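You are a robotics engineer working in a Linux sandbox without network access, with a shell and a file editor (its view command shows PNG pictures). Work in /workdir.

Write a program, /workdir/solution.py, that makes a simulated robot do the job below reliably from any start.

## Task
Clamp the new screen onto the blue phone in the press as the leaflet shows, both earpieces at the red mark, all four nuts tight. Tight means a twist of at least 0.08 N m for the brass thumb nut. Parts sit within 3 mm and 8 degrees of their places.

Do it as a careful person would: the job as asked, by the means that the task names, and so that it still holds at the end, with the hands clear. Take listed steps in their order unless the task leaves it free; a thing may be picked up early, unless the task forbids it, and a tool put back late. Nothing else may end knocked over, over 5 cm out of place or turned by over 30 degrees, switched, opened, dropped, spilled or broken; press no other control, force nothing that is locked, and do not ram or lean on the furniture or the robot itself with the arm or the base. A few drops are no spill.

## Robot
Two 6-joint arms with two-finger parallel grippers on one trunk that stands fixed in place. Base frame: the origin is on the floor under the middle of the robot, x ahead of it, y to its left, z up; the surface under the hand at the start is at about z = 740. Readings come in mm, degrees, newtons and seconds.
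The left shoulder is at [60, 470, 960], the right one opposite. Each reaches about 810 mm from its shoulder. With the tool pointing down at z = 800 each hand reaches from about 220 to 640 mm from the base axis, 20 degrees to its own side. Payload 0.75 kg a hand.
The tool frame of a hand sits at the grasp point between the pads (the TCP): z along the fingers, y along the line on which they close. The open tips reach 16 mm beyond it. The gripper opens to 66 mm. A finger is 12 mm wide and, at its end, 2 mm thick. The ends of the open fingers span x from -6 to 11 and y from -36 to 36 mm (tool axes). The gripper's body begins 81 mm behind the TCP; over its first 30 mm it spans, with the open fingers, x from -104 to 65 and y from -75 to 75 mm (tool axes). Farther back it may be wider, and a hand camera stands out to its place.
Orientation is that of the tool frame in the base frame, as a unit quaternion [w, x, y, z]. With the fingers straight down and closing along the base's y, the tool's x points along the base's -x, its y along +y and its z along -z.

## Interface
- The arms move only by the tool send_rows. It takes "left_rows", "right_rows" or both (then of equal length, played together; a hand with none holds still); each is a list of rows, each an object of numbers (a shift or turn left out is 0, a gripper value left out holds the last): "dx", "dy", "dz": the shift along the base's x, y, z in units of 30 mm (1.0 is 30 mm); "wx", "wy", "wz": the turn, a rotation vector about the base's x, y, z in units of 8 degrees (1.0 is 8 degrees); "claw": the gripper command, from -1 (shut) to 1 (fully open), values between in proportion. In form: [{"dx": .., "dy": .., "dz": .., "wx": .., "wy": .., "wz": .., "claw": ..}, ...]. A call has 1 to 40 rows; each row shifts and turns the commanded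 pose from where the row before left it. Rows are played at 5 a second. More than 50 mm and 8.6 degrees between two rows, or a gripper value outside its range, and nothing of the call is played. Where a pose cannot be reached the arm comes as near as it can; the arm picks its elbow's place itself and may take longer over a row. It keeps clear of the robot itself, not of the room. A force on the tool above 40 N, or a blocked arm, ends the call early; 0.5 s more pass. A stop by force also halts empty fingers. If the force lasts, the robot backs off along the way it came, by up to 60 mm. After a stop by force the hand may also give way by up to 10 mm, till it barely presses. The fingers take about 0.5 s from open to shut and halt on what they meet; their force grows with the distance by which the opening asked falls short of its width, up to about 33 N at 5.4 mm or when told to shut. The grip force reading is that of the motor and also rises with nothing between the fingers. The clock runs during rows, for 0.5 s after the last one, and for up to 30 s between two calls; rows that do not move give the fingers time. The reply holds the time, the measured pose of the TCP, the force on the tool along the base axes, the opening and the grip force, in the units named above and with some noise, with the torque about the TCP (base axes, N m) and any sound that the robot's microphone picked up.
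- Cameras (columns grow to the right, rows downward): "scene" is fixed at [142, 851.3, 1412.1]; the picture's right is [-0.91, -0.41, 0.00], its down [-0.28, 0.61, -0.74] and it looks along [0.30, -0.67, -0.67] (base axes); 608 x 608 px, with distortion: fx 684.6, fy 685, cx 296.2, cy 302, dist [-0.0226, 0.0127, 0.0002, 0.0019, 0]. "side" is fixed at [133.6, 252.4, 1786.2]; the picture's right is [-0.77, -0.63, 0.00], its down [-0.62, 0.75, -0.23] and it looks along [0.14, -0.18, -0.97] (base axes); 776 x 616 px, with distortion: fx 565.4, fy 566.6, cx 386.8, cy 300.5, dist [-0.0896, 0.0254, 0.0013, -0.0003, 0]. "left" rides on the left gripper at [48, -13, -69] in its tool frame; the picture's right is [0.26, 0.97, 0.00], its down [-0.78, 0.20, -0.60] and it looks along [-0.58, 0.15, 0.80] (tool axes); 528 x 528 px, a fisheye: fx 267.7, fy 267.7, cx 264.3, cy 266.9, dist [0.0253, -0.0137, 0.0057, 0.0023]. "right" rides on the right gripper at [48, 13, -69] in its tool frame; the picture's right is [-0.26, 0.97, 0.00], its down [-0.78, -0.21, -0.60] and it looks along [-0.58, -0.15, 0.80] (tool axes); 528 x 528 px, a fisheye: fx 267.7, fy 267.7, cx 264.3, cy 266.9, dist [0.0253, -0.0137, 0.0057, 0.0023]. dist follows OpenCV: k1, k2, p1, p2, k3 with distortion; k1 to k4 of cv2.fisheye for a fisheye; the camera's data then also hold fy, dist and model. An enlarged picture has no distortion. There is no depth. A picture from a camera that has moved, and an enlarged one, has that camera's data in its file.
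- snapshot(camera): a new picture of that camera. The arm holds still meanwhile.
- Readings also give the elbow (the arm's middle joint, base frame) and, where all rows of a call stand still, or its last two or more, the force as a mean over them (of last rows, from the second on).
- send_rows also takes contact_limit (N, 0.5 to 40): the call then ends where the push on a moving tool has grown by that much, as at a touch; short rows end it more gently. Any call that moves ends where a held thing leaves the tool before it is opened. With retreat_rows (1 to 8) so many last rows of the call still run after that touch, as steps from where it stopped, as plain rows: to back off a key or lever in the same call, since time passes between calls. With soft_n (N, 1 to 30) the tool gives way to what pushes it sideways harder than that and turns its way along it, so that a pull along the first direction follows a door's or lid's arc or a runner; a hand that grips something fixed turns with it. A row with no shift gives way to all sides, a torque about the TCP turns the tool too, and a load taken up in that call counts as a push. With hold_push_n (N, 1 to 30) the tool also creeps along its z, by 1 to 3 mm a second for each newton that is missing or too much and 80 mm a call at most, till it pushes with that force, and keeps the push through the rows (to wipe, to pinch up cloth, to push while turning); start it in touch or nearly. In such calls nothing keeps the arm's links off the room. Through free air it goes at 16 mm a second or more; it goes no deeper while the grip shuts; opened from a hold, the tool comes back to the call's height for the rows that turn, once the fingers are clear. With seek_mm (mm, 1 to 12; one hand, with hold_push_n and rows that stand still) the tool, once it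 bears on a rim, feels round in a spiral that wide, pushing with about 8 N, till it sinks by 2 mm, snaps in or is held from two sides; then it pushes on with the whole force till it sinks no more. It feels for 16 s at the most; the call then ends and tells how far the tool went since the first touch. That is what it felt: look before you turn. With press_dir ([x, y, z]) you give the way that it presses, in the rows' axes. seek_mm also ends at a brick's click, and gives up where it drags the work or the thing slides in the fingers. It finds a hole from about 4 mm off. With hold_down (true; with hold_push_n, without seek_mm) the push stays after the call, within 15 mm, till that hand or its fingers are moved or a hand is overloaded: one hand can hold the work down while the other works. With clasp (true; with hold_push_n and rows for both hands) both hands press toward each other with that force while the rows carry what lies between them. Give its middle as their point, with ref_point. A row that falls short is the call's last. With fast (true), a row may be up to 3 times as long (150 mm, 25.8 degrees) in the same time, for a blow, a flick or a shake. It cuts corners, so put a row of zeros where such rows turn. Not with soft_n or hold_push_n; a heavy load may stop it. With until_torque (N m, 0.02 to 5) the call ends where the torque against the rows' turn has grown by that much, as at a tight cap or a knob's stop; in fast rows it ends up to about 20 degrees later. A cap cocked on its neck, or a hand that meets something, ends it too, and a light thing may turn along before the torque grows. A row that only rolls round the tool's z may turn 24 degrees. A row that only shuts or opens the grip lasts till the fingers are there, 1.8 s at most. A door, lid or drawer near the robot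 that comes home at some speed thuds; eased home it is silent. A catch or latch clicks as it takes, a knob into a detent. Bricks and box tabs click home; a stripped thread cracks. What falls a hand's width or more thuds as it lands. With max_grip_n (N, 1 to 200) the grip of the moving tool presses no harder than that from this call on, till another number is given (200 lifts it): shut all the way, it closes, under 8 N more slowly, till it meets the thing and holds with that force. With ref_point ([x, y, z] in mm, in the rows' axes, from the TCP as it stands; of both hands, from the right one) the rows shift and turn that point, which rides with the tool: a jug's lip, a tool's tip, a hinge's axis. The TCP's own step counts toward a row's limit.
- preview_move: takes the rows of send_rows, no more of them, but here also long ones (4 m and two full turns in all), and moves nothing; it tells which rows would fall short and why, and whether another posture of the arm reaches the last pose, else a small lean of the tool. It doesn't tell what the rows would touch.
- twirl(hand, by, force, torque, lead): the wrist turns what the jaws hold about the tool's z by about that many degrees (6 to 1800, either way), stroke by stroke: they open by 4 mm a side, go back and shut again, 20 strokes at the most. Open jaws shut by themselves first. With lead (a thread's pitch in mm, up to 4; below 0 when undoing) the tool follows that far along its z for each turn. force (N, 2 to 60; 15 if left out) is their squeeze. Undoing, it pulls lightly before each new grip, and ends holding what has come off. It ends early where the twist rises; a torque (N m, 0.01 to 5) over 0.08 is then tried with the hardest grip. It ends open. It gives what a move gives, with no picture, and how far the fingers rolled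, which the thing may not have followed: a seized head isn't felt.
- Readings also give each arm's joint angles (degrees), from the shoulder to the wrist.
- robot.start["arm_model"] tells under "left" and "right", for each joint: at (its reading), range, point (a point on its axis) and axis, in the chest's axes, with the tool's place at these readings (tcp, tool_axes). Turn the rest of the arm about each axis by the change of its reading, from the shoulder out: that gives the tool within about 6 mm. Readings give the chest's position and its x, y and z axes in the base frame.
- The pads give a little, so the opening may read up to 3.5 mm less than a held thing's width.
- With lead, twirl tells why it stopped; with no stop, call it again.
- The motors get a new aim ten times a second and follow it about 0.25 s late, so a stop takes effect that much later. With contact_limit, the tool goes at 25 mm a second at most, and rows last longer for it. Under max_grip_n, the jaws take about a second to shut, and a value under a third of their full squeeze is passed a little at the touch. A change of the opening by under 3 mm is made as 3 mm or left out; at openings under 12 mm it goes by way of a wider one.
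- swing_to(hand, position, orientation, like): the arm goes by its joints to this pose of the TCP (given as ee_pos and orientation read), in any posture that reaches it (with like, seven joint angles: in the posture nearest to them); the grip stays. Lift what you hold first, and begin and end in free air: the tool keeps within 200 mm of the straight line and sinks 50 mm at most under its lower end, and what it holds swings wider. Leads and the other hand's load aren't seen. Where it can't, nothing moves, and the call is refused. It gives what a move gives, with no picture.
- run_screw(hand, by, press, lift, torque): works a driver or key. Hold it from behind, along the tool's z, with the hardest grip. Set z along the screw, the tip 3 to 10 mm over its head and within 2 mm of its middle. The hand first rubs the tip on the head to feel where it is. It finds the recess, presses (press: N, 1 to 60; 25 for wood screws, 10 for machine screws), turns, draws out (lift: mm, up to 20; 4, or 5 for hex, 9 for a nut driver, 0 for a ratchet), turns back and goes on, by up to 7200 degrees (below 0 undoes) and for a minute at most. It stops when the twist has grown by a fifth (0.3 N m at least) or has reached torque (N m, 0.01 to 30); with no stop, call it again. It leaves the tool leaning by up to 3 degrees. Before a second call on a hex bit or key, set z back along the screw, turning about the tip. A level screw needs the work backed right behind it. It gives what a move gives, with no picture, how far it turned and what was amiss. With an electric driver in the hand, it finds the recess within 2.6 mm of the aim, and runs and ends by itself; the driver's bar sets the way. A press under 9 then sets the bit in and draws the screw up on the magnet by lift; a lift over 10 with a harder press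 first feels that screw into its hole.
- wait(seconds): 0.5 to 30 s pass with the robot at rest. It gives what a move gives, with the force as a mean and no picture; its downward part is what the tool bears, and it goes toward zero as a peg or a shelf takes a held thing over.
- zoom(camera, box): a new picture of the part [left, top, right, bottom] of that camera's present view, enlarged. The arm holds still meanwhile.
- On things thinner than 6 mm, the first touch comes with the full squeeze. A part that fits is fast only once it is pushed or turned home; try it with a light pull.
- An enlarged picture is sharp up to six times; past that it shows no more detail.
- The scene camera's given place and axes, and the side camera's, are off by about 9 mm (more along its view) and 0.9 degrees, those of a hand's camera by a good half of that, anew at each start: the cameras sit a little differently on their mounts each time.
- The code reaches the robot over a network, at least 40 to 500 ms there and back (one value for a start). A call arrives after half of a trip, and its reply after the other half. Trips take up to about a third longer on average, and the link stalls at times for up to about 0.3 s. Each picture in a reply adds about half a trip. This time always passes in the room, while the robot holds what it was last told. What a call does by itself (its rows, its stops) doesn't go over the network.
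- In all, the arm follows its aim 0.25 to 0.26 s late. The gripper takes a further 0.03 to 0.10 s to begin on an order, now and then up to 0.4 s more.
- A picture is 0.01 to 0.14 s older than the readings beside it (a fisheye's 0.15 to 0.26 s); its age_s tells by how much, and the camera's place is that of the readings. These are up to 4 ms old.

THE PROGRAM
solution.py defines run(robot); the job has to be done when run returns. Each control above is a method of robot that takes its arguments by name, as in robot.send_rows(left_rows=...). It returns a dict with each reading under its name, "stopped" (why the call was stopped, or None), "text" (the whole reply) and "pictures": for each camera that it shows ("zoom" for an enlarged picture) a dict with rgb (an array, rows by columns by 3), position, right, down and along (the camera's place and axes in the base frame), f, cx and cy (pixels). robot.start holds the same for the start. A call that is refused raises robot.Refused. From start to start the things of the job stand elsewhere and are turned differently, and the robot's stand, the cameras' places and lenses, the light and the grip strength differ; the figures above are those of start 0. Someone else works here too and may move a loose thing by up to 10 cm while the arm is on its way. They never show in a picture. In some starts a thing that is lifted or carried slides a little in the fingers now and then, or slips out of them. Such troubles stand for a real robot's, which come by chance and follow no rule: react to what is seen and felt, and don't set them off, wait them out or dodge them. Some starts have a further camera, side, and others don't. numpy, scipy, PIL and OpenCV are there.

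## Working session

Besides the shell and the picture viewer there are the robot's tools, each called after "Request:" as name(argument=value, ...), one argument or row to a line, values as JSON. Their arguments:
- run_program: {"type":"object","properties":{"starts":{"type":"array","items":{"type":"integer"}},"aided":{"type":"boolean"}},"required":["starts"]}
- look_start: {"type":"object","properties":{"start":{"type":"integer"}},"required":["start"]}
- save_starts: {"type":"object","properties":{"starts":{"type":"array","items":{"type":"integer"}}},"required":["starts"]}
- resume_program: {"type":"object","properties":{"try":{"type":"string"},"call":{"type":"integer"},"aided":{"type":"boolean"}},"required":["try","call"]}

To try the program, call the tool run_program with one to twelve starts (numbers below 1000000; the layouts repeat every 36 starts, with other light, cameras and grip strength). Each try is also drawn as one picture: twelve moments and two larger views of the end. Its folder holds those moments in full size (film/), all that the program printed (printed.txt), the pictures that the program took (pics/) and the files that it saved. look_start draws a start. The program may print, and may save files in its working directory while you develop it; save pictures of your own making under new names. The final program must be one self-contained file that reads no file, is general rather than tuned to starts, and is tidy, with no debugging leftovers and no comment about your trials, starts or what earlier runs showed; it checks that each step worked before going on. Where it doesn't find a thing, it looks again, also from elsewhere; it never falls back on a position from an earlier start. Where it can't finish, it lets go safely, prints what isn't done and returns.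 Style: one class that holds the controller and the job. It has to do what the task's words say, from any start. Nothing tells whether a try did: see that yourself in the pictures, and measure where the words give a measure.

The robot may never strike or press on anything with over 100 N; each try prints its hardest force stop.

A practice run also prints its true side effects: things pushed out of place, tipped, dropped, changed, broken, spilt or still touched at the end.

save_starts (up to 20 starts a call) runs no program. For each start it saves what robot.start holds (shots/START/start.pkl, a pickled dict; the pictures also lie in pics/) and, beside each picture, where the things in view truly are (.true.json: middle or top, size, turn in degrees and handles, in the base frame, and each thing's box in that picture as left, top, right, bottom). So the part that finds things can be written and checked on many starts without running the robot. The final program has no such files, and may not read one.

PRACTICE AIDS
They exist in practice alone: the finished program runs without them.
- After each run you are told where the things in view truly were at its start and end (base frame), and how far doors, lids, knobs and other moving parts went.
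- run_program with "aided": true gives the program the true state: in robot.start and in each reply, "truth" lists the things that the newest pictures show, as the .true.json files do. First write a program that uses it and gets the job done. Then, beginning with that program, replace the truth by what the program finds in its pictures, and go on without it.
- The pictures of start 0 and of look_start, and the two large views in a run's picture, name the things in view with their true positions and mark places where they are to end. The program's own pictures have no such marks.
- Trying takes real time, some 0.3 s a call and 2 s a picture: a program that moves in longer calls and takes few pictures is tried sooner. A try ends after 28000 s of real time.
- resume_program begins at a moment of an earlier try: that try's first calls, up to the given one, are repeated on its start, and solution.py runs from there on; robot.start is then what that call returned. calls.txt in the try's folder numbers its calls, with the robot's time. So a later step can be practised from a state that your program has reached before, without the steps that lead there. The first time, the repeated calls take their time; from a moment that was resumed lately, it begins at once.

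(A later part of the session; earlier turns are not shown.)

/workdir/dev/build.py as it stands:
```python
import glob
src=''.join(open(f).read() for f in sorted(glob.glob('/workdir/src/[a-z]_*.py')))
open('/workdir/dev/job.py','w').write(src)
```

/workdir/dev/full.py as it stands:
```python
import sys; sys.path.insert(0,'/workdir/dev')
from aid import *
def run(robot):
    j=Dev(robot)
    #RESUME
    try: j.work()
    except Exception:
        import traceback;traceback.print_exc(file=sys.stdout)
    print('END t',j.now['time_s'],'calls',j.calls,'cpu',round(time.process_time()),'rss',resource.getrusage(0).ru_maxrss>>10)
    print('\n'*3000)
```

```bash
cd /workdir; d=runs/070_start384; python3 - <<'E'
import glob,json,numpy as np
run='/workdir/runs/070_start384'
P=iter(sorted((f for f in glob.glob(run+'/pics/*.png') if '/000_' not in f),key=lambda f:int(f.split('/')[-1].split('_')[0])))
import os
for l in open(run+'/calls.txt'):
    w=l.split()
    if len(w)>3 and w[3] in('zoom','snapshot'):
        f=next(P)
        if 1340<=float(w[1])<=1470:
            j=f.replace('.png','.json')
            print(w[0],w[1],f.split('/')[-1], open(j).read().replace('\n','').replace('  ','')[:330] if os.path.exists(j) else None)
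E
```

```text
777 1349.8 835_zoom.png {"position": [361.7, -80.4, 894.1], "right": [-0.9443, 0.3266, 0.04], "down": [0.2796, 0.7323, 0.6209], "along": [0.1735, 0.5975, -0.7829], "f": 1065.7, "cx": 293.1, "cy": 308.4, "age_s": 0.231}
780 1353.2 838_zoom.png {"position": [362.4, -80.5, 939.5], "right": [-0.9457, 0.3219, 0.0447], "down": [0.2815, 0.7426, 0.6077], "along": [0.1624, 0.5873, -0.7929], "f": 1470.7, "cx": 300.7, "cy": 593.3, "age_s": 0.218}
786 1365.2 845_zoom.png {"position": [488.3, 106.6, 867.6], "right": [-0.9825, -0.1863, -0.0062], "down": [-0.1504, 0.7729, 0.6165], "along": [-0.1101, 0.6067, -0.7873], "f": 1445.6, "cx": 277.3, "cy": 646.1, "age_s": 0.191}
794 1375.2 853_zoom.png {"position": [489.4, 101.3, 860.1], "right": [-0.9901, -0.1402, -0.001], "down": [-0.1113, 0.7817, 0.6136], "along": [-0.0853, 0.6077, -0.7897], "f": 1059.6, "cx": 280.0, "cy": 327.4, "age_s": 0.189}
797 1379.2 856_zoom.png {"position": [451.0, 2.6, 903.3], "right": [-0.9958, -0.0917, -0.0057], "down": [-0.0757, 0.7832, 0.6172], "along": [-0.0522, 0.6149, -0.7868], "f": 1052.5, "cx": 277.9, "cy": 337.6, "age_s": 0.179}
798 1379.3 857_left.png {"position": [451.0, 2.6, 903.3], "right": [-0.9958, -0.0917, -0.0056], "down": [-0.0756, 0.7832, 0.6172], "along": [-0.0522, 0.615, -0.7868], "f": 267.7, "cx": 264.3, "cy": 266.9, "fy": 267.7, "dist": [0.0253, -0.0137, 0.0057, 0.0023], "model": "fisheye", "age_s": 0.189}
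802 1385.7 861_zoom.png {"position": [450.0, 1.0, 886.9], "right": [-0.9977, -0.0674, -0.0037], "down": [-0.0555, 0.7871, 0.6143], "along": [-0.0385, 0.6131, -0.7891], "f": 1061.6, "cx": 280.3, "cy": 338.2, "age_s": 0.199}
805 1389.1 864_zoom.png {"position": [451.0, 0.5, 935.8], "right": [-0.9976, -0.0683, -0.0075], "down": [-0.0584, 0.7858, 0.6157], "along": [-0.0363, 0.6147, -0.7879], "f": 1457.1, "cx": 265.6, "cy": 631.0, "age_s": 0.176}
811 1407.8 870_zoom.png {"position": [351.2, -256.9, 852.1], "right": [-0.9641, 0.2478, 0.0951], "down": [0.2086, 0.4858, 0.8488], "along": [0.1641, 0.8382, -0.5201], "f": 1384.0, "cx": 314.1, "cy": 709.3, "age_s": 0.223}
817 1414.7 876_zoom.png {"position": [351.7, -259.9, 846.1], "right": [-0.9719, 0.2139, 0.0977], "down": [0.1947, 0.4989, 0.8445], "along": [0.1319, 0.8398, -0.5266], "f": 1094.2, "cx": 287.4, "cy": 311.5, "age_s": 0.212}
831 1441.7 891_zoom.png {"position": [322.1, 187.2, 866.6], "right": [0.9829, 0.1839, 0.0073], "down": [0.1471, -0.8087, 0.5695], "along": [0.1106, -0.5588, -0.8219], "f": 1470.7, "cx": 286.3, "cy": 580.9, "age_s": 0.183}
843 1460.5 903_left.png {"position": [394.7, -10.7, 1011.6], "right": [-0.9465, 0.3227, 0.002], "down": [0.2552, 0.7448, 0.6165], "along": [0.1975, 0.5841, -0.7873], "f": 267.7, "cx": 264.3, "cy": 266.9, "fy": 267.7, "dist": [0.0253, -0.0137, 0.0057, 0.0023], "model": "fisheye", "age_s": 0.193}
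846 1465.4 906_left.png {"position": [307.0, 136.3, 1005.5], "right": [-0.1908, 0.981, 0.0339], "down": [0.7877, 0.1324, 0.6016], "along": [0.5858, 0.1415, -0.7981], "f": 267.7, "cx": 264.3, "cy": 266.9, "fy": 267.7, "dist": [0.0253, -0.0137, 0.0057, 0.0023], "model": "fisheye", "age_s": 0.196}
849 1469.2 909_zoom.png {"position": [283.6, 47.2, 915.8], "right": [-0.1679, 0.9834, -0.0683], "down": [0.4087, 0.1325, 0.903], "along": [0.8971, 0.1236, -0.4242], "f": 763.9, "cx": 228.3, "cy": 636.8, "age_s": 0.199}
```

```bash
cd /workdir; sed -n 1060,1450p solution.py
```

```text
            k = np.linalg.norm(postures[:, None] - tried, axis=2).min(1).argmax()
            tried.append(postures[k])
            if self.reaches(hand, views[k]):
                self.travel(hand, views[k], still=2)
                count -= self.sight_press(hand, 12 if len(tried) < 5 else 6)
            if not count:
                return
        raise Trouble(f'the {hand.side} camera does not see the press well enough')

    # ------------------------------------------------------------------ finding

    def all_of(self, kind):
        return [thing for thing in self.things if thing.kind.name == kind.name]

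    def missing(self):
        return [kind for kind in PARTS if len(self.all_of(kind)) < kind.count]

    def measure_fallen(self, hand, pic, thing, shape, guess, spread, span):
        """Measure a part among its neighbours; only a little of its outline is excused for being hidden."""
        seen = self.measure(hand, pic, shape, guess, spread, self.neighbours(thing, guess), span)
        seen.share = min(seen.share, 1.25 * seen.hits / len(outline(shape, seen.pose).points))
        return seen

    def refine(self, hand, pic, thing, piled):
        """Fit a part that is found as if it lay level; on other things it may slant."""
        kind, guess = thing.kind, thing.pose
        if piled:
            seen = max((self.measure_fallen(hand, pic, thing, kind.shape, guess @ turn(x=roll), [3, 3, 10, 8, 8, 4], 6)
                        for roll in ([0] if kind.rests else [0, -25, 25])), key=lambda seen: seen.share)
            seen.place = shift(z=np.clip(TABLE - underside(kind, seen.place), 0, 5)) @ seen.place
        else:
            seen = self.measure(hand, pic, kind.shape, guess, [3, 3, 1.5, 0.5, 0.5, 4])
            seen.place = level(*seen.place[:2, 3], guess[2, 3], heading(seen.place))
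        thing.pose, thing.merit = seen.place, thing.merit * seen.share
        return thing

    def scan(self, spot, yaw):
        """Look at a spot; note where the table is bare, and return what may be the missing parts."""
        hand = self.hands[int(spot[1] < 0)]
        self.call_on(hand)
        if not self.view(hand, spot, yaw=yaw):
            return []
        pic, camera, found = self.look(hand), self.camera(hand), []
        find = partial(Record, slot=None, eye=camera[:3, 3])
        near = np.linalg.norm(GRID - camera[:3, 3], axis=2) < 400
        self.bare |= near & coloured(top_view(pic, camera, GRID), BARE)
        occupied = covered([self.press, *self.trays, *self.things])
        for kind in self.missing() + [BAR_ON_EDGE] * bool(self.trays and BAR in self.missing()):
            if self.trays and kind.rests:
                found += [find(kind=kind, pose=pose, merit=score)
                          for score, pose in blobs(pic, camera, kind, self.all_of(kind))]
            for rest in (*LEDGES[:3], PRESS_TOP + places(kind)[0][0][2, 3]) if self.trays else [kind.rest]:
                for score, guess in search(pic, camera, kind, rest, 2 if kind in FLATS else 1.5):
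                    piled = bool(self.trays) and (footprint(kind, guess) & occupied).any()
                    if piled or rest == (TABLE if self.trays else kind.rest):
                        found.append(self.refine(hand, pic, find(kind=kind, pose=guess, merit=score), piled))
        return found

    def is_new(self, thing):
        """Whether a find is none of the known things; only a part that has fallen lies on others."""
        if not self.trays:
            return (footprint(thing.kind, thing.pose) & covered([self.press, *self.things])).sum() <= 5
        sight = unit(thing.pose[:3, 3] - thing.eye)
        return thing.pose[2, 3] > TABLE - 4 and all(
            np.linalg.norm(np.cross(other.pose[:3, 3] - thing.eye, sight)) > 14
            for other in self.things if other.slot is None or other.kind not in FLATS)

    def inspect(self, thing, yaw):
        """Take a close, slanting look at what may be a fallen small part, to tell whether it is and how it lies."""
        kind, hand, eye = thing.kind, self.hands[int(thing.pose[1, 3] < 0)], thing.eye
        sight, occupied = unit(centroid(kind, thing.pose) - eye), covered([self.press, *self.trays, *self.things])
        spots = [np.r_[(eye + sight * (height + kind.height / 2 - eye[2]) / sight[2])[:2], height] for height in LEDGES]
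        spots = [spot for spot in spots if spot[2] == TABLE or (footprint(kind, shift(*spot), 10) & occupied).any()]
        thing.merit = 0.0
        self.call_on(hand)
        if not self.view(hand, spots[0][:2], 210, yaw, (28, 40, 14)):
            return thing
        pic = self.close_up(hand, np.vstack([spot + prism(rect(25, 25), 0, 20) for spot in spots]))
        camera = self.camera(hand)
        for spot in spots:
            for guess in match(pic, camera, kind, spot, self.all_of(kind)):
                free = spot[2] == TABLE and not (footprint(kind, guess.pose) & occupied).any()
                spread, span = ([2, 2, 2, 3, 3, 3], 2) if free else ([4, 4, 4, 8, 8, 8], 3)
                seen = self.measure_fallen(hand, pic, thing, kind.whole, guess.pose, spread, span)
                astray = 0 if free else np.linalg.norm(np.cross(centroid(kind, seen.place) - eye, sight))
                merit = 0.7 * seen.share + 0.3 * guess.score - 0.02 * max(0, astray - 8)
                if merit > thing.merit:
                    base = seen.place @ inv(guess.rest)
                    thing.pose = level(*base[:2, 3], TABLE, heading(base)) @ guess.rest if free else seen.place
                    thing.merit, thing.eye = merit, camera[:3, 3]
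        return thing

    def sift(self, finds, yaw):
        """The first of these finds that proves, at a closer look, to be the missing part."""
        tried = []
        for thing in sorted(finds, key=lambda thing: -thing.merit):
            if len(tried) < 4 and self.is_new(thing) and all(apart(thing.pose, pose) > 25 for pose in tried):
                tried.append(thing.pose)
                closer = [self.inspect(thing, yaw)] if thing.kind.rests else self.scan(thing.pose[:2, 3], yaw)
                least = 0.62 if thing.kind.rests else 0.5
                for find in sorted(closer, key=lambda find: -find.merit):
                    if find.merit > least and apart(find.pose, thing.pose) < 40 and self.is_new(find):
                        return find
        return None

    def rounds(self):
        """Rounds of looks at the table about the press: the spots, and how the hand is turned."""
        x, y, _ = self.stands[0][:3, 3]
        spots = [(max(270, x + dx), y + dy) for dx, dy in
                 ((-150, 110), (-150, 310), (50, 310), (50, 110), (50, -110), (50, -310), (-150, -310), (-150, -110))]
        return [(sorted(spots, key=lambda spot: spot[1] < 0), yaw) for yaw in (0, 60, -60)]

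    def find_parts(self):
        found = []
        for spots, yaw in self.rounds():
            found += [thing for spot in spots for thing in self.scan(spot, yaw)]
            for thing in sorted(found, key=lambda thing: (PARTS.index(thing.kind), -thing.merit)):
                if thing.merit > 0.55 and thing.kind in self.missing()[:1] and self.is_new(thing):
                    self.things.append(thing)
            if not self.missing():
                self.trays = [Record(kind=TRAY, pose=thing.pose) for thing in self.things if thing.kind in FLATS]
                self.bare |= covered([self.press, *self.trays, *self.things], 15)
                return
        raise Trouble(f'a {self.missing()[0].name} is not to be found')

    def find_again(self, thing, last_seen):
        """Look for a part that is lost, first where it was last seen, then all round the press."""
        self.things = [other for other in self.things if other is not thing]
        for spots, yaw in [([last_seen[:2, 3]], yaw) for yaw in (0, 80, -80)] + self.rounds():
            found = self.sift([find for spot in spots for find in self.scan(spot, yaw)], yaw)
            if found:
                self.things.append(found)
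                self.bare |= covered([found], 15)
                return found
        raise Trouble(f'the {thing.kind.name} is not to be found')
    # ------------------------------------------------------------------ planning

    def table(self):
        """The cells of the grid that are known to be table."""
        known = cv2.morphologyEx(np.uint8(self.bare), cv2.MORPH_CLOSE, np.ones((3, 3)))
        return cv2.morphologyEx(known, cv2.MORPH_OPEN, np.ones((7, 7))) > 0

    def clearance(self, thing, pose, grip):
        """How far the hand, open for a thing at this pose, stays from the table and all that stands round it."""
        points, room = hand_points(min(WIDEST, thing.kind.width + 14)), 9.0
        margins = 0.07 * (TIP - points[:, 2]) - 3
        points = carry(pose @ grip, points)
        if (points[:, 2] < TABLE + margins).any():
            return 0.0
        below = 6 + (underside(thing.kind, pose) if thing.kind.rests else pose[2, 3]) - points[:, 2:]
        for other in [self.press, *self.trays, *self.things]:
            if other is not thing and apart(other.pose, pose) < 220:
                excused = np.clip(below, 0, 4.5 if other.kind is TRAY else None)
                local = carry(inv(other.pose), points + excused * [0, 0, 1])
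                for body in other.kind.shape:
                    near = local[((local > body.points.min(0) - 9) & (local < body.points.max(0) + 9)).all(1)]
                    if body.opaque and len(near):
                        room = min(room, (near @ body.planes[:, :3].T + body.planes[:, 3]).max(1).min())
        return room

    def upright(self, kind):
        return {(hand, grip): grip.cost for hand in self.hands for grip in kind.grips if not grip.lean}

    def holds(self, thing, pose, ways=None, lifting=False):
        """The cost of each way, a hand and a grip, in which a thing can be lifted from a pose or laid there."""
        costs = {}
        for hand, grip in product(self.hands, thing.kind.grips) if ways is None else ways:
            held, tool = (pose, grip.pose) if lifting else (shift(z=max(0, -grip.tips)) @ pose, grip.laid)
            if all(self.reaches(hand, shift(z=z) @ held @ tool, 5) for z in (0, 50)):
                room, joints = self.clearance(thing, held, tool), joints_for(hand.side, held @ tool)
                strain = max(0, 45 - joints[2]) + max(0, 35 - joints[4]) + max(0, abs(joints[5]) - 140) / 3
                doubt = 30 * lifting * max(0, self.failures[thing.kind.name, hand, grip.style] - 1)
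                if room > 1:
                    costs[hand, grip] = grip.cost + 5 * max(0, 6 - room) + strain + doubt
        return costs

    def lifts(self, thing, pose):
        """The cost of each way to lift a thing, however it lies."""
        kind = thing.kind
        fallen = tumbled(kind, pose)
        choices = [turning_grips(kind, pose)] if fallen else [kind.grips, outer_grips(kind), far_grips(kind)]
        costs = (self.holds(thing, pose, product(self.hands, grips), lifting=True) for grips in choices)
        return next(filter(None, costs), {})

    def free_places(self, thing, near, keep_off, rest, step):
        """Poses with room for a thing, and their detours; first those near a point and well inside the table."""
        others = [self.press, *self.trays, *(other for other in self.things if other is not thing)]
        free = self.table() & ~covered(others) & ~keep_off
        cells = free & (GRID[..., 0] < self.stands[0][0, 3]) & (np.indices(free.shape) % 3 == 0).all(0)
        spots = GRID[cells]
        distances = np.linalg.norm(spots[:, :2] - near, axis=1) + 2 * np.maximum(0, 70 - inland(self.table())[cells])
        for k, yaw in product(np.argsort(distances), range(0, 360, step)):
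            pose = level(*spots[k], yaw) @ rest
            if free[footprint(thing.kind, pose, 12)].all():
                yield pose, distances[k] - distances.min()

    def rightings(self, thing, keep_off):
        """Moves that stand a tumbled part upright, or else lay it where it can be turned further."""
        first, moves = self.lifts(thing, thing.pose), []
        for way in sorted(first, key=first.get)[:6]:
            hand, grip = way
            places = islice(self.free_places(thing, (350, -200 * SIDE[hand.side]), keep_off, grip.rest, 30), 0, 1500, 5)
            options = ((pose, cost) for pose, _ in places for cost in self.holds(thing, pose, [way]).values())
            for pose, cost in islice(options, 16):
                later = min(self.lifts(thing, pose).values(), default=400)
                moves.append(Record(step=self.lay_aside, thing=thing, way=way, goal=pose,
                                    cost=first[way] + cost + later))
        return moves

    def hardship(self, thing, pose):
        """The cost of the best usual way to lift a thing from a pose; without one, it grows with the distance."""
        distance = min(np.linalg.norm(pose[:3, 3] - shoulder) for shoulder in SHOULDER.values())
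        return min(self.holds(thing, pose, lifting=True).values(), default=distance / 2)

    def drags(self, thing):
        """Moves that draw a flat part which is hard to lift along its tray or the table, to where that is easier."""
        kind, raised, moves = thing.kind, underside(thing.kind, thing.pose) > TABLE + 2, []
        others = [self.press, *self.trays * (not raised), *(other for other in self.things if other is not thing)]
        free, now = self.table() & ~covered(others) | footprint(kind, thing.pose), self.hardship(thing, thing.pose)
        first = self.lifts(thing, thing.pose) if now > 90 else {}
        for direction, length in product(disc(1, count=16), (15, 28, 42)) if first else ():
            goal = shift(*length * direction) @ thing.pose
            borne = any((np.abs(inv(tray.pose) @ goal)[:2, 3] < [42, 22]).all() for tray in self.trays)
            later = self.hardship(thing, goal) if borne == raised and free[footprint(kind, goal)].all() else now
            ends = self.holds(thing, goal, sorted(first, key=first.get)[:20], lifting=True) if later < now - 5 else {}
            moves += [Record(step=self.drag, thing=thing, way=way, goal=goal, cost=(first[way] + cost) / 2 + later)
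                      for way, cost in ends.items()]
        return moves

    def stopovers(self, thing, onward, keep_off=np.False_):
        """Moves that lay a thing on the table, where it can be taken up again in one of the onward ways."""
        def varied(costs):
            best = {(way[0], way[1].style): way for way in sorted(costs, key=costs.get, reverse=True)}
            return {way: costs[way] for way in best.values()}

        if tumbled(thing.kind, thing.pose):
            return self.rightings(thing, keep_off)
        first, onward, moves = varied(self.lifts(thing, thing.pose)), varied(onward), []
        one_arm = {hand for hand, _ in first} & {hand for hand, _ in onward}
        near, step = thing.pose[:2, 3] if one_arm else (150, 0), 30 if thing.kind.symmetry else 360
        for pose, detour in self.free_places(thing, near, keep_off, np.eye(4), step) if first else ():
            later = [cost + onward[way] for way, cost in self.holds(thing, pose, onward, lifting=True).items()]
            moves += [Record(step=self.lay_aside, thing=thing, way=way, goal=pose,
                             cost=40 + cost + first[way] + min(later) + detour / 20)
                      for way, cost in (self.holds(thing, pose, first) if later else {}).items()]
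            if len(moves) > 300:
                break
        return moves + (self.drags(thing) if thing.kind in FLATS else [])

    def in_the_way(self, area):
        return [thing for thing in self.things if thing.slot is None and area[footprint(thing.kind, thing.pose)].any()]

    def barred(self, pose):
        """The loose things that no usual grip gets at while the press stands at this pose."""
        before, self.press.pose = self.press.pose, pose
        things = [thing for thing in self.things
                  if thing.slot is None and not self.holds(thing, thing.pose, lifting=True)]
        self.press.pose = before
        return things

    def moves_out_of(self, area, spared=None):
        """Moves that take a loose thing out of an area of the table."""
        keep_off = cv2.dilate(np.uint8(area), np.ones((9, 9))) > 0
        choices = (self.stopovers(thing, self.upright(thing.kind), keep_off) for thing in self.in_the_way(area)
                   if thing is not spared)
        return next(filter(None, choices), [])

    def make_room(self, thing, onward):
        """Moves that let the hand get at a thing, and clear a place for its stopover."""
        hemmed = footprint(thing.kind, thing.pose, 45) & (not self.lifts(thing, thing.pose))
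        everything = self.things
        self.things = [other for other in everything if other is thing or other.slot is not None or other.kind in FLATS]
        areas = [footprint(thing.kind, move.goal, 35) | hemmed for move in self.stopovers(thing, onward)]
        self.things = everything
        return self.moves_out_of(min(areas, key=lambda area: len(self.in_the_way(area))), thing) if areas else []

    def free_slots(self, kind):
        taken = [thing.slot for thing in self.all_of(kind) if thing.slot is not None]
        return [slot for place in places(kind) for slot in place if all(apart(slot, other) > 20 for other in taken)]

    def nudges(self, thing):
        """Moves that push a flat part into its slot, if it leans on the stops there with one long edge."""
        moves = []
        for slot in self.free_slots(thing.kind):
            goal = self.press.pose @ slot
            along, across, _, roll, _, yaw = twist(inv(goal) @ thing.pose)
            if abs(along) < 8 and 3 < abs(across) < 20 and 15 < abs(roll) < 45 and abs(yaw) < 12:
                for (hand, grip), cost in self.holds(thing, goal).items():
                    tool = inv(thing.pose) @ goal @ shift(0, across, 4 - grip.tips) @ grip.laid
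                    doubt = 60 * self.failures[thing.kind.name, hand, None]
                    moves.append(Record(step=self.nudge, thing=thing, goal=slot, cost=cost + doubt,
                                        way=(hand, Record(pose=tool, tips=-28, style=None))))
        return moves

    def plan(self, kind):
        """The best next move for getting one more thing of a kind into the press."""
        slots = self.free_slots(kind)
        loose = [thing for thing in self.all_of(kind) if thing.slot is None]
        ways = self.upright(kind) if kind is NUT else None
        if kind in FLATS and apart(loose[0].pose, self.press.pose) < 40:
            # The fingers must not take the part below along, let alone turn it round.
            ways = [(hand, grip) for hand, grip in product(self.hands, kind.grips) if grip.tips >= 0]
            slots = [max(slots, key=lambda slot: (self.press.pose @ slot)[:3, 0] @ loose[0].pose[:3, 0])]
        ends = [self.holds(loose[0], self.press.pose @ slot, ways) for slot in slots]
        onward = {way: min(end.get(way, 999) for end in ends) for way in set().union(*ends)}
        fallen, moves = [thing for thing in loose if tumbled(thing.kind, thing.pose)], []
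        loose = fallen or loose
        for thing in () if fallen else loose:
            starts = self.holds(thing, thing.pose, onward, lifting=True)
            choice = len({hand for hand, _ in starts})
            moves += [Record(step=self.fit_in, thing=thing, way=way, goal=slot,
                             cost=starts[way] + end[way] + 10 * choice)
                      for slot, end in zip(slots, ends) for way in starts.keys() & end]
        moves += self.nudges(loose[0]) if kind in FLATS else []
        for (search_for, bearable), thing in product(((self.stopovers, 85), (self.make_room, 900)), loose):
            if onward and all(move.cost > bearable for move in moves):
                moves += search_for(thing, onward)
        if not moves:
            raise Trouble(f'there is no way to get the {kind.name} into the press')
        return min(moves, key=lambda move: move.cost)

    def awkwardness(self, pose):
        """How badly the arms would have to stretch, for the nuts and the flat parts, with the press at a pose."""
        def stretch(point, shoulder):
            return np.hypot(*(point - shoulder)[:2]) - 570

        cost = 0.0
        for post in carry(pose, layers((POST * CORNERS, 0))):
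            beyond = min(stretch(post, shoulder) for shoulder in SHOULDER.values())
            cost += 0.5 * max(0, beyond) + 3 * max(0, beyond - 12)
        for thing in self.things:
            if thing.kind in (PHONE, SCREEN) and thing.slot is None:
                wrist = carry(pose, [(36 if thing.kind is PHONE else 64) * -np.sign(pose[0, 0]), 0, 0])
                cost += np.interp(stretch(wrist, SHOULDER['left' if thing.pose[1, 3] > pose[1, 3] else 'right']),
                                  [0, 12, 28, 200], [0, 5, 40, 70])
        return cost

    def displacement(self, pose):
        """How badly the press at a pose is out of its own place."""
        away, turned = apart(pose, self.stands[0]), abs(wrap(heading(pose) - heading(self.stands[0])))
        return away / 4 + 3 * max(0, away - 36) + 3 * max(0, turned - 18)

    def hitches(self, handles):
        """The points of the press at which it can be pulled by these things, each with its ways to take hold."""
        found = {}
        for thing in handles:
            local = inv(self.press.pose) @ thing.pose
            for grip in thing.kind.grips:
                if grip.lean < 25 and self.clearance(thing, thing.pose, grip.pose) > 2:
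                    ways = found.setdefault(tuple(carry(local, grip.point) * [1, 1, 0]), [])
                    ways += [Record(hand=hand, thing=thing, grip=grip, tool=local @ grip.pose) for hand in self.hands]
        return found

    def plan_pulls(self, handles, badness):
        """The series of pulls at these things that lessens the badness of the press's pose at the least cost."""
        room, hitches = inland(self.table() & ~covered(self.trays)), self.hitches(handles)
        rim = layers((np.vstack([rect(88, 68), rect(88, 23), rect(30, 68)]), 0))

        def crowding(pose):
            cells = np.clip(np.rint((carry(pose, rim) - GRID[0, 0])[:, :2] / CELL), 0, np.array(room.shape) - 1)
            turned = abs(wrap(heading(pose) - heading(self.stands[0])))
            return 2 * np.maximum(0, 12 - room[tuple(np.int32(cells.T))]).sum() + max(0, turned - 15)

        def effort(option, way):
            """A pull is best made along the line on which the jaws close, and with a bent elbow."""
            ends = [pose @ way.tool for pose in (option.path[0], option.path[-1])]
            span = max(np.linalg.norm(carry(tool, [0, 0, -HAND]) - SHOULDER[way.hand.side]) for tool in ends)
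            return way.grip.cost + 40 * abs(ends[0][:2, 0] @ option.direction) + 0.6 * max(0, span - 500)

        def manned(option):
            for way in sorted(hitches[option.hitch], key=partial(effort, option)):
                tools = (shift(z=z) @ pose @ way.tool for pose in (option.path[0], option.path[-1]) for z in (0, 50))
                if all(self.reaches(way.hand, tool, 15) for tool in tools):
                    option.pulls = [*option.pulls, Record(path=option.path, **vars(way))]
                    return True
            return False

        best = Record(pulls=[], path=[self.press.pose], spent=0.0, cost=badness(self.press.pose))
        beam = [best]
        for _ in range(4):
            options = []
            for before, hitch, direction, length in product(beam, hitches, disc(1, count=16), (20, 40, 65)):
                path = tow(before.path[-1], np.array(hitch), length * direction)
                tighter = max(map(crowding, path[1::2] + path[-1:])) - crowding(path[0])
                spent = before.spent + 8 + length / 30 + max(0, tighter)
                options.append(Record(pulls=before.pulls, hitch=hitch, direction=direction, path=path,
                                      spent=spent, cost=spent + badness(path[-1])))
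            beam = list(islice(filter(manned, sorted(options, key=lambda option: option.cost)), 10))
            best = min([best, *beam], key=lambda option: option.cost)
        return best.pulls
```

```bash
cd /workdir; sed -n 410,728p solution.py; cat dev/mk.sh; ls dev
```

```text
BEAM_FRONT, BEAM_TOP = 174.0, 852.0
UPPER_ARM, FOREARM, HAND = np.array([59.55, 0, 300]), 300.0, 199.8
LOWEST = np.array([-120, -60, 27, -120, 12, -171.0])
HIGHEST = np.array([120, 70, 170, 120, 122, 171.0])
FRICTION = np.array([0.24, 0.2, 0.15, 0.2, 0.2, 0.25])
GIVE = np.array([0.69, 0.3, 0.28, 1.2, 1.2, 0]) * 180 / np.pi / 1000
JOINT_SETS = sorted(np.array(list(product((False, True), repeat=6))[1:]), key=lambda free: free @ [5, 4, 6, 1, 1, 1])
POSTURE = np.array([1, 1, 0.5, 1.5, 1, 0.5])
DOWN = turn(y=180)
SIGHT = unit(np.array([-0.1, 0, 1]))
TIP = 16.0
TIPS = shift(3.25, 0, TIP)
WIDEST = 66.0
WRIST = layers((box(-104, 65, -30, 30), -135), (disc(60), -HAND))
LEANS = range(-42, 43, 7)
STROKE, BIG_STEP, SMALL_STEP = 160.0, 15, 4


def chain(side, joints):
    """The tool's pose at these joint angles, and its rates of shift and turn for each joint."""
    sign, shoulder = SIDE[side], SHOULDER[side]
    waist = turn(z=sign * joints[0])[:3, :3]
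    upper = waist @ turn(y=joints[1])[:3, :3]
    fore = upper @ turn(y=joints[2])[:3, :3]
    rolled = fore @ turn(z=sign * joints[3])[:3, :3]
    pose = np.eye(4)
    pose[:3, :3] = rolled @ (turn(y=joints[4]) @ turn(z=sign * joints[5]))[:3, :3]
    elbow = shoulder + upper @ UPPER_ARM
    wrist = elbow + FOREARM * fore[:, 2]
    pose[:3, 3] = wrist + HAND * pose[:3, 2]
    axes = np.array([sign * waist[:, 2], waist[:, 1], waist[:, 1], sign * fore[:, 2], rolled[:, 1],
                     sign * pose[:3, 2]])
    levers = pose[:3, 3] - [shoulder, shoulder, elbow, wrist, wrist, wrist]
    return pose, np.vstack([np.radians(np.cross(axes, levers)).T, axes.T])


def joints_for(side, pose):
    """Joint angles for a pose of the tool; an elbow angle of 0 says that it is out of reach."""
    wrist = pose[:3, 3] - HAND * pose[:3, 2] - SHOULDER[side]
    upper, span = np.linalg.norm(UPPER_ARM), np.linalg.norm(wrist)
    if span > upper + FOREARM - 0.01:
        return np.zeros(6)
    crank = np.arctan2(UPPER_ARM[0], UPPER_ARM[2])
    waist, shoulder, elbow = np.degrees([
        np.arctan2(wrist[1], wrist[0]),
        np.arccos(wrist[2] / span) - np.arccos((upper ** 2 + span ** 2 - FOREARM ** 2) / (2 * upper * span)) - crank,
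        np.pi - np.arccos((upper ** 2 + FOREARM ** 2 - span ** 2) / (2 * upper * FOREARM)) + crank])
    rest = inv(turn(z=waist) @ turn(y=shoulder + elbow)) @ pose
    swivel, pitch, roll = np.degrees([np.arctan2(rest[1, 2], rest[0, 2]), np.arccos(np.clip(rest[2, 2], -1, 1)),
                                      np.arctan2(rest[2, 1], -rest[2, 0])])
    return np.array([SIDE[side] * waist, shoulder, elbow, SIDE[side] * swivel, pitch, SIDE[side] * roll])


def pointing(direction, yaw=0.0):
    """The tool's orientation when it leans from straight down, turned by yaw, to this direction."""
    axis = np.cross([0, 0, -1], unit(direction))
    return turn(*unit(axis) * np.degrees(np.arccos(-unit(direction)[2]))) @ turn(z=yaw) @ DOWN


def grip_at(x, y, z, yaw=0.0, lean=0.0, bank=0.0):
    """The tool's pose that has the point between its fingertips at x, y, z."""
    return level(x, y, z, yaw) @ turn(x=bank) @ turn(y=lean) @ DOWN @ inv(TIPS)


def finger(opening, sign):
    """A finger's cross sections in the tool's frame."""
    return [(box(x0, x1, inner + opening / 2, outer + opening / 2) * [1, sign], z)
            for x0, x1, inner, outer, z in ((-2, 8.5, 0, 2, TIP), (-29, 31, 4, 28, -48), (-31, 31, 5, 29, -64))]


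@cache
def hand_points(opening):
    """Points all over the lower side of the fingers, the gripper's body and the camera."""
    points = []
    for sign in (-1, 1):
        for (a, za), (b, zb) in pairwise(finger(opening, sign)):
            for share in np.linspace(0, 1, int((za - zb) / 3) + 2):
                ring, part = a + share * (b - a), np.linspace(0, 1, 10, endpoint=False)[:, None, None]
                ring = (ring + part * (np.roll(ring, 1, 0) - ring)).reshape(-1, 2)
                points.append(layers((ring, za + share * (zb - za))))
    for x0, x1, width, z in ((-37, 37, 76, -73), (37, 68, 25, -66), (-104, -37, 28, -90)):
        points.append(layers((np.array(list(product(np.linspace(x0, x1, 12), np.linspace(-width, width, 21)))), z)))
    return np.vstack(points)


# ---------------------------------------------------------------------- the job's things

TABLE = 740.0
PRESS_TOP = TABLE + 13.7
RAIL_TOP = TABLE + 12.5
LEDGES = TABLE, RAIL_TOP, RAIL_TOP + 25, RAIL_TOP + 42
CORNERS = [(1, -1), (1, 1), (-1, -1), (-1, 1)]
PEG, PEG_TOP = np.array([70, 37.5]), 13.5
POST, POST_TOP = np.array([30, 44.0]), 51.6
THREAD_START, THREAD_END, PITCH = 48.0, 42.0, 1.0
TEETH, TIGHT = 36, 0.08
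FLAT = rect(61.5, 29, 8.3)
GYRATION = 80.0


def flat(thickness, tint, *marks):
    return [solid(prism(FLAT, 0, thickness), tint, floor=thickness - 0.5), *marks]


def sort(name, count, height, width, symmetry, shape, patches, rest=TABLE):
    """A sort of thing: the jaws span its width, its symmetry is the turn that leaves it the same,
    and its patches are colours, each with points on its top that have it."""
    return Record(**locals(), points=np.vstack([body.points for body in shape]), whole=shape, rests=[])


def resting(kind, orientation):
    """The pose in which a thing that is turned so lies on a level top, about the origin."""
    points = carry(orientation, kind.points)
    return shift(*-points[:, :2].mean(0), -points[:, 2].min()) @ orientation


def may_tumble(kind, colour, whole, orientations):
    """Give a small part the shape by which it is known any way up, and the other ways in which it can lie."""
    kind.colour, kind.whole = colour, whole
    kind.points = np.vstack([body.points for body in whole])
    kind.rests = [np.eye(4), *(resting(kind, orientation) for orientation in orientations)]


def tumbled(kind, pose):
    return kind is BAR_ON_EDGE or bool(kind.rests) and tilt(pose) > 30


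def centroid(kind, pose):
    return carry(pose, kind.points).mean(0)


def underside(kind, pose):
    return carry(pose, kind.points)[:, 2].min()


def shape_at(kind, pose):
    return kind.whole if tumbled(kind, pose) else kind.shape


BLACK = (-60, 300), (0, 0.5), (0.05, 0.62)
GREY = (-60, 300), (0, 0.22), (0.6, 9)
LIGHT = (-60, 300), (0, 1), (0.45, 9)
SCARLET = (-20, 13), (0.4, 1), (0.4, 9)
ORANGE = (12, 40), (0.5, 1), (0.4, 9)
GOLD = (36, 70), (0.25, 1), (0.4, 9)
BRONZE = (30, 70), (0.28, 1), (0.2, 9)
GRASS = (100, 170), (0.25, 1), (0.4, 9)
NAVY = (195, 240), (0.12, 1), (0.3, 9)
BARE = (-60, 300), (0, 0.07), (0.55, 1.35)
BORDER, MIDDLE = rect(59.5, 27, 6.3)[::2], disc(1, count=8) * [36, 18]

PRESS = sort('press', 1, 0, 6, 360, [
    solid(layers((rect(87, 67, 4), 0), (rect(88, 68, 5), -1), (rect(88, 68, 5), -12)), DARK, floor=-2, step=3),
    mark(rect(6, 12, 2, (78, 0)), 0.2, RED),
    *(solid(layers((rect(3, 3, at=PEG * c), PEG_TOP), (rect(4, 4, at=PEG * c), PEG_TOP - 1)), STEEL, 0.5, step=1)
      for c in CORNERS),
    *(solid(layers((disc(2, POST * c), POST_TOP), (disc(3, POST * c), POST_TOP - 1), (disc(3, POST * c), 0)),
            STEEL, 0.5, floor=32, step=1) for c in CORNERS)],
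    [(BLACK, np.vstack([rect(78, 58), rect(10, 58)])), (SCARLET, rect(1, 5, at=(78, 0)))], PRESS_TOP)
STOP_BLOCKS = [prism(ring, 0, 24) for ring in (rect(7.9, 7.9), box(0, 21.9, -0.9, 7.9), box(-0.9, 7.9, 0, 21.9))]
STOP = sort('corner stop', 4, 24, 30, 360, [
    *(solid(block, WARM, floor=5, step=1) for block in STOP_BLOCKS),
    mark(rect(4.35, 4.35), 24, BLUE, 0.5, step=1)],
    [(ORANGE, np.array([(12, 3.5), (18, 3.5), (3.5, 12), (3.5, 18)]))])
BAR = sort('clamp bar', 2, 10, 20, 180, [
    solid(prism(rect(56, 10, 3), 0, 10), RED, floor=3),
    *(mark(disc(3.75, (end, 0)), 10, -RED, step=1) for end in (-44, 44))],
    [(SCARLET, np.vstack([rect(32, 5), rect(10, 5)]))])
BAR_ON_EDGE = sort(BAR.name, 2, 20, 10, 180, [solid(prism(rect(56, 5), 0, 20), RED, floor=5)],
                   [(SCARLET, np.vstack([rect(45, 2), rect(15, 2)]))])
NUT = sort('thumb nut', 4, 14, 23.5, 0, [
    solid(prism(disc(11.7, count=36), 0, 14), BRASS, floor=4, step=1),
    mark(disc(3.1), 14, DARK, step=0.7)],
    [(LIGHT, disc(8, count=8))])
may_tumble(STOP, ((12, 40), (0.45, 1), (0.2, 9)),
           [*(solid(block, WARM, step=1) for block in STOP_BLOCKS),
            *(mark(rect(4.35, 4.35), z, BLUE, 0.5, step=1) for z in (-0.02, 24))],
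           [turn(y=90) @ turn(z=-face) for face in (0, 45, 153.4, 180)])
may_tumble(NUT, BRONZE,
           [solid(prism(disc(11.7, count=36), 4, 14), BRASS, step=1), solid(prism(disc(6.6), 0, 4), BRASS, step=1),
            *(mark(disc(3.1), z, DARK, step=0.5) for z in (-0.02, 14))],
           [turn(y=angle) for angle in (38, 90, 180)])
GREEN_PAD = sort('green pad', 1, 3, 58, 180, flat(3, GREEN), [(GRASS, MIDDLE)], RAIL_TOP)
PHONE = sort('phone', 1, 8, 58, 360, flat(8, BLUE, mark(box(8, 18, -21, 21), 7.6, RED, 0.2)),
             [(NAVY, BORDER), (GREY, rect(15, 15, at=(-20, 0)))], RAIL_TOP)
BEZEL = sort('bezel', 1, 2, 58, 180, flat(2, BRIGHT, mark(rect(52, 24, 2), 2, DARK, 0.3)), [(GREY, BORDER)], RAIL_TOP)
SCREEN = sort('screen', 1, 3, 58, 360, flat(3, BRIGHT, mark(box(-50.7, 43, -26, 26), 3, DARK, 0.5),
                                            mark(rect(1.7, 9, 1.5, (54, 0)), 3, DARK, 0.5, step=1)),
              [(BLACK, MIDDLE), (GREY, rect(56, 18))], RAIL_TOP)
YELLOW_PAD = sort('yellow pad', 1, 6, 58, 180, flat(6, YELLOW), [(GOLD, MIDDLE)], RAIL_TOP)
PLATE = sort('pressure plate', 1, 10, 58, 180,
             [solid(layers((rect(60.8, 28.3, 7.6), 10), (FLAT, 9.3), (FLAT, 0)), SILVER, floor=9, glossy=True)],
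             [(GREY, MIDDLE)], RAIL_TOP)
FLATS = [GREEN_PAD, PHONE, BEZEL, SCREEN, YELLOW_PAD, PLATE]
PARTS = [STOP, BAR, NUT, GREEN_PAD, YELLOW_PAD, PHONE, SCREEN, BEZEL, PLATE]
TRAY = sort('tray', 6, 0, 0, 180, [solid(prism(rect(80, 42), -12.5, -8)),
                                   *(solid(prism(rect(8, 42, at=(x, 0)), -8, 0)) for x in (-52, 52))], [], RAIL_TOP)
LOOKOUTS = [(460, 60), (460, -60), (380, 160), (380, -160), (560, 0)]
CELL = 5.0
GRID = np.stack(np.broadcast_arrays(np.arange(0, 800, CELL)[:, None], np.arange(-600, 600, CELL), TABLE), -1)


def footprint(kind, pose, margin=0.0):
    """The cells of the table's grid that a thing covers, with a margin round it."""
    points = carry(pose, kind.points)[:, None, :2] + disc(margin, count=8)
    cells = (points.reshape(-1, 2) - GRID[0, 0, :2])[:, ::-1] / CELL
    return cv2.fillConvexPoly(np.zeros(GRID.shape[:2], np.uint8), cv2.convexHull(np.int32(16 * cells)), 1, shift=4) > 0


def covered(things, margin=0.0):
    return np.any([footprint(thing.kind, thing.pose, margin) for thing in things], axis=0)


def inland(area):
    """How far each cell of the grid lies inside an area."""
    return CELL * cv2.distanceTransform(np.uint8(area), cv2.DIST_L2, 3)


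def places(kind):
    """Where things of a kind are let go, in the press's frame; each place is a list of equally good poses."""
    if kind is STOP:
        return [[level(*PEG * corner, 0, yaw)] for corner, yaw in zip(CORNERS, (90, 180, 0, -90))]
    below, across = list(takewhile(lambda other: other.name != kind.name, [*FLATS, BAR])), kind.name == BAR.name
    height = THREAD_START if kind is NUT else max(3, sum(other.height for other in below) - (len(below) > 1))
    spots = POST * CORNERS if kind is NUT else [(POST[0], 0), (-POST[0], 0)] if across else [(0, 0)]
    yaws = range(90 * across, 360, kind.symmetry or 60)
    return [[level(*spot, height, yaw) for yaw in yaws] for spot in spots]


def grip_on(kind, x, y, z, yaw, lean, bank=0, skew=0):
    """A way to hold a thing: the tool's pose in its frame, before and after the jaws set it square, and a cost."""
    lift = 5 * abs(np.sin(np.radians(lean))) + 0.2 * abs(bank)
    return Record(pose=grip_at(x, y, z + lift, yaw + skew, lean, bank), laid=grip_at(x, y, z + lift, yaw, lean),
                  point=np.array([x, y, 0]), tips=z, lean=np.hypot(lean, bank), style=(z, yaw, lean, bank, skew),
                  cost=abs(lean) + 3 * np.hypot(bank, skew) + 0.4 * abs(x) + 3 * max(0, z - kind.height + 8.5))


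def grips(kind):
    """The usual ways to hold a kind of thing.

    The press is held by a post, a nut on the tool's axis, and a flat part
    best where the fingers pass between the posts.
    """
    found = []
    for lean in LEANS:
        if kind is PRESS:
            ways = [(*post, 3, yaw) for post, yaw in product(POST * CORNERS, range(0, 360, 45))]
        elif kind is STOP:
            ways = [(3.5, 7, 7, 0), (3.5, 7, 7, 180), (7, 3.5, 7, 90), (7, 3.5, 7, 270)]
        elif kind is NUT:
            ways = [(*spot, 3, 30 * k) for k, spot in enumerate(disc(-TIPS[0, 3], count=12))]
        elif kind.name == BAR.name:
            ways = product((0, -25, 25) if kind is BAR_ON_EDGE else [0], [0], [kind.height - 8], (0, 180))
        else:
            x, y, z = carry(places(kind)[0][0] @ grip_at(0, 0, 1, 0, lean), hand_points(WIDEST)).T
            low, deep = x[(z < POST_TOP) & (np.abs(np.abs(y) - POST[1]) < 4)], max(kind.height - 9.5, -6.5)
            ways = [(x * np.cos(np.radians(yaw)), 0, z, yaw) for x, z, yaw in
                    product((-28, -14, 0, 14, 28, -(low.min() + low.max()) / 2), {deep, max(deep, 0)}, (0, 180))]
        banks = (0, -10, 10) if kind.name == BAR.name else [0]
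        found += [grip_on(kind, *way, lean, bank) for way, bank in product(ways, banks)]
    return found


@cache
def outer_grips(kind):
    """Ways to hold a long part off its middle, for where it is hemmed in."""
    offsets = [shift(x, y) for x, y in ((-20, 0), (20, 0), (0, -2), (0, 2)) if kind in (BAR, *FLATS)]
    return [Record(pose=offset @ grip.pose, laid=offset @ grip.laid, tips=grip.tips, style=(*grip.style, k),
                   cost=grip.cost + 40) for k, offset in enumerate(offsets) for grip in kind.grips if grip.lean < 25]


@cache
def far_grips(kind):
    """Ways to hold a part that is almost out of reach: leaning far, askew, high up or near its end."""
    ways = {(*grip.point[:2], *grip.style[:2]) for grip in kind.grips}
    if kind is STOP:
        ways |= {(x, y, 15, yaw) for x, y, _, yaw in ways}
    elif kind in (BAR, *FLATS):
        ways = {(x, 0, z, yaw) for _, _, z, yaw in ways for x in (-46, -36, 36, 46)}
    slants = product([0], (0, -7, 7)) if kind in FLATS else product((0, -10, 10), range(-20, 21, 10))
    return [grip_on(kind, *way, lean, *slant)
            for way, lean, slant in product(sorted(ways), (-49, -42, -35, 35, 42, 49), slants)]


def turning_grips(kind, pose):
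    """Ways to hold a tumbled part, with the jaws level and square to its axis.

    Each has a rest: how the part can be laid, nearest to upright, by leaning the tool otherwise.
    A bar is laid at such a slant that it tips over.
    """
    if kind is BAR_ON_EDGE:
        yield from (Record(**vars(grip), rest=resting(kind, turn(x=38))) for grip in kind.grips)
        return
    along = np.degrees(np.arctan2(pose[1, 2], pose[0, 2]))
    for yaw, lean, z in product(along + np.arange(0, 360, 30 if tilt(pose) > 160 else 180), LEANS, (6, 10)):
        turned = turn(z=-yaw) @ rotation(pose)
        points, tipped = carry(turned, kind.points), np.degrees(np.arctan2(turned[0, 2], turned[2, 2]))
        x, y, _ = (points.min(0) + points.max(0)) / 2
        tool = inv(turned) @ grip_at(x - lean / 20, y, points[:, 2].min() + z, 0, lean)
        tip = next(tip for tip in (0, 90, -90, 180) if abs(wrap(lean - tipped + tip)) < LEANS[-1] + 14)
        wanted = wrap(lean - tipped + tip)
        later = np.clip(wanted, LEANS[0], LEANS[-1])
        yield Record(pose=tool, laid=tool, tips=0, style=(z, round(yaw / 30) % 12, lean),
                     cost=max(abs(lean), abs(later)) + 2 * abs(wanted - later) + abs(tip) + 15 * (z - 6),
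                     rest=resting(kind, turn(y=later - lean) @ turned))


def tow(pose, hitch, pull):
    """The poses that the press slides through when it is pulled at a point."""
    path, count = [pose], int(np.linalg.norm(pull) / 8) + 1
    for _ in range(count):
        arm, step = path[-1][:3, :3] @ hitch, np.r_[pull, 0] / count
        swing = np.degrees((arm[0] * step[1] - arm[1] * step[0]) / (arm @ arm + GYRATION ** 2))
        path.append(level(*path[-1][:3, 3] + arm + step, heading(path[-1]) + swing) @ shift(*-hitch))
    return path


for part in PRESS, BAR_ON_EDGE, *PARTS:
    part.grips = grips(part)
#!/bin/bash
# mk.sh [RUNDIR STATE [CALL]]
cd /workdir; python3 dev/build.py
if [ -n "$1" ]; then sed "s|#RESUME|j.resume('/workdir/runs/$1/$2.pkl',${3:-None})|" dev/full.py > solution.py; else cp dev/full.py solution.py; fi
__pycache__
after.py
aid.py
build.py
callno.py
core.py
det.py
drives.py
drop.py
dropflat.py
ed.py
endon.py
fallplan.py
fits.py
full.py
geo.py
ins.py
job.py
lay.py
lib0.py
log.sh
map.py
mixsim.py
mixsim1.py
mk.sh
offfit.py
p2.py
p3.py
pics.py
plansim.py
plot.py
pulls.py
rawpic.py
rightsim.py
scans.py
shapes.py
sheet.py
trouble.py
truelay.py
viz.py
```

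```bash
cd /workdir; cat > solution.py <<'E'
import numpy as np
def nuts(r):
    out=[]
    t=r.get('truth')
    items = t.items() if isinstance(t,dict) else enumerate(t or [])
    for k,v in items:
        if 'nut' in str(k)+str(v): out.append(str(v)[:260])
    return out
def run(robot):
    print(robot.start['text'][:1500])
    for i in range(6):
        r=robot.snapshot(camera='left' if i%2==0 else 'scene')
        print(i, r.get('time_s'))
        for n in nuts(r): print('   ',n)
E
```

```text
(no output)
```

Request:
resume_program(
  try="070_start384",
  call=836,
  aided=true,
)

```text
start 384: the program ran to its end; ended at 1449 s after 6 calls; force stops 0; side effects: press nut1 on the floor; picture: runs/071_start384/film.png
truly, at the start (base frame, mm): screen press middle [517.0, -12.0, 772.0], turned -92.0 degrees; orange corner stop middle [329.0, 47.0, 752.0], turned -104.0 degrees; orange corner stop middle [378.0, 163.0, 752.0], turned -9.0 degrees; orange corner stop middle [327.0, -6.0, 752.0], turned -172.0 degrees; orange corner stop middle [358.0, 257.0, 752.0], turned 80.0 degrees; green rubber pad middle [599.0, 322.0, 754.0], turned -91.0 degrees; open blue phone middle [599.0, 236.0, 757.0], turned -91.0 degrees; white screen bezel middle [598.0, 150.0, 754.0], turned -91.0 degrees; new phone screen middle [617.0, -171.0, 754.0], turned -101.0 degrees; yellow rubber pad middle [601.0, -256.0, 756.0], turned -101.0 degrees; pressure plate middle [584.0, -340.0, 758.0], turned -101.0 degrees; red clamp bar middle [384.0, -138.0, 745.0], turned -8.0 degrees; red clamp bar middle [423.0, -320.0, 745.0], turned 163.0 degrees; brass thumb nut middle [390.0, 15.0, 747.0], turned 16.0 degrees; brass thumb nut middle [379.0, -85.0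, 747.0], turned -54.0 degrees; brass thumb nut middle [332.0, -239.0, 747.0], turned 47.0 degrees
truly, at the end (base frame, mm): screen press middle [411.0, 10.0, 772.0], turned -95.0 degrees; orange corner stop middle [352.0, 46.0, 766.0], turned 85.0 degrees; orange corner stop middle [477.0, 34.0, 766.0], turned -6.0 degrees; orange corner stop middle [471.0, -27.0, 766.0], turned -95.0 degrees; orange corner stop middle [346.0, -15.0, 766.0], turned 174.0 degrees; green rubber pad middle [411.0, 10.0, 755.0], turned 85.0 degrees; open blue phone middle [411.0, 11.0, 761.0], turned -96.0 degrees; white screen bezel middle [411.0, 9.0, 765.0], turned -96.0 degrees; new phone screen middle [411.0, 9.0, 767.0], turned -96.0 degrees; yellow rubber pad middle [412.0, 10.0, 771.0], turned -96.0 degrees; pressure plate middle [412.0, 10.0, 779.0], turned -96.0 degrees; red clamp bar middle [381.0, 13.0, 789.0], turned -96.0 degrees; red clamp bar middle [441.0, 6.0, 789.0], turned 85.0 degrees; brass thumb nut middle [446.0, 51.0, 809.0], turned 14.0 degrees; brass thumb nut middle [890.0, 1173.0, 13.0], turned 60.0 degrees; brass thumb nut middle [377.0, -31.0, 809.0], turned 36.0 degrees
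humb nut', 'centre': [590.0, 540.0, 27.0], 'size': [24.0, 24.0, 14.0], 'yaw': -123.0, 'tilt': 117, 'foot_top_z': [9.0, 45.0]}
    {'name': 'brass thumb nut', 'centre': [377.0, -31.0, 809.0], 'size': [24.0, 24.0, 14.0], 'yaw': 36.0, 'tilt': 0, 'foot_top_z': [802.0, 816.0]}
1 None
    {'name': 'brass thumb nut', 'centre': [446.0, 51.0, 809.0], 'size': [24.0, 24.0, 14.0], 'yaw': 14.0, 'tilt': 0, 'foot_top_z': [802.0, 816.0]}
    {'name': 'brass thumb nut', 'centre': [668.0, 650.0, 42.0], 'size': [24.0, 24.0, 14.0], 'yaw': -81.0, 'tilt': 65, 'foot_top_z': [26.0, 58.0]}
    {'name': 'brass thumb nut', 'centre': [377.0, -31.0, 809.0], 'size': [24.0, 24.0, 14.0], 'yaw': 36.0, 'tilt': 0, 'foot_top_z': [802.0, 816.0]}
2 None
    {'name': 'brass thumb nut', 'centre': [446.0, 51.0, 809.0], 'size': [24.0, 24.0, 14.0], 'yaw': 14.0, 'tilt': 0, 'foot_top_z': [802.0, 816.0]}
    {'name': 'brass thumb nut', 'centre': [737.0, 764.0, 19.0], 'size': [24.0, 24.0, 14.0], 'yaw': 91.0, 'tilt': 65, 'foot_top_z': [1.0, 36.0]}
    {'name': 'brass thumb nut', 'centre': [377.0, -31.0, 809.0], 'size': [24.0, 24.0, 14.0], 'yaw': 36.0, 'tilt': 0, 'foot_top_z': [802.0, 816.0]}
3 None
    {'name': 'brass thumb nut', 'centre': [446.0, 51.0, 809.0], 'size': [24.0, 24.0, 14.0], 'yaw': 14.0, 'tilt': 0, 'foot_top_z': [802.0, 816.0]}
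    {'name': 'brass thumb nut', 'centre': [786.0, 876.0, 22.0], 'size': [24.0, 24.0, 14.0], 'yaw': -59.0, 'tilt': 76, 'foot_top_z': [5.0, 39.0]}
    {'name': 'brass thumb nut', 'centre': [377.0, -31.0, 809.0], 'size': [24.0, 24.0, 14.0], 'yaw': 36.0, 'tilt': 0, 'foot_top_z': [802.0, 816.0]}
4 None
    {'name': 'brass thumb nut', 'centre': [446.0, 51.0, 809.0], 'size': [24.0, 24.0, 14.0], 'yaw': 14.0, 'tilt': 0, 'foot_top_z': [802.0, 816.0]}
    {'name': 'brass thumb nut', 'centre': [828.0, 987.0, 19.0], 'size': [24.0, 24.0, 14.0], 'yaw': -112.0, 'tilt': 78, 'foot_top_z': [2.0, 36.0]}
    {'name': 'brass thumb nut', 'centre': [377.0, -31.0, 809.0], 'size': [24.0, 24.0, 14.0], 'yaw': 36.0, 'tilt': 0, 'foot_top_z': [802.0, 816.0]}
5 None
    {'name': 'brass thumb nut', 'centre': [446.0, 51.0, 809.0], 'size': [24.0, 24.0, 14.0], 'yaw': 14.0, 'tilt': 0, 'foot_top_z': [802.0, 816.0]}
    {'name': 'brass thumb nut', 'centre': [865.0, 1099.0, 14.0], 'size': [24.0, 24.0, 14.0], 'yaw': 89.0, 'tilt': 83, 'foot_top_z': [-3.0, 30.0]}
    {'name': 'brass thumb nut', 'centre': [377.0, -31.0, 809.0], 'size': [24.0, 24.0, 14.0], 'yaw': 36.0, 'tilt': 0, 'foot_top_z': [802.0, 816.0]}
```

```bash
cd /workdir; cp solution.py /tmp/probe1.py; cp fallback_070.py solution.py; ls -dt runs/* | head -2
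```

```text
runs/071_start384
runs/070_start391
```

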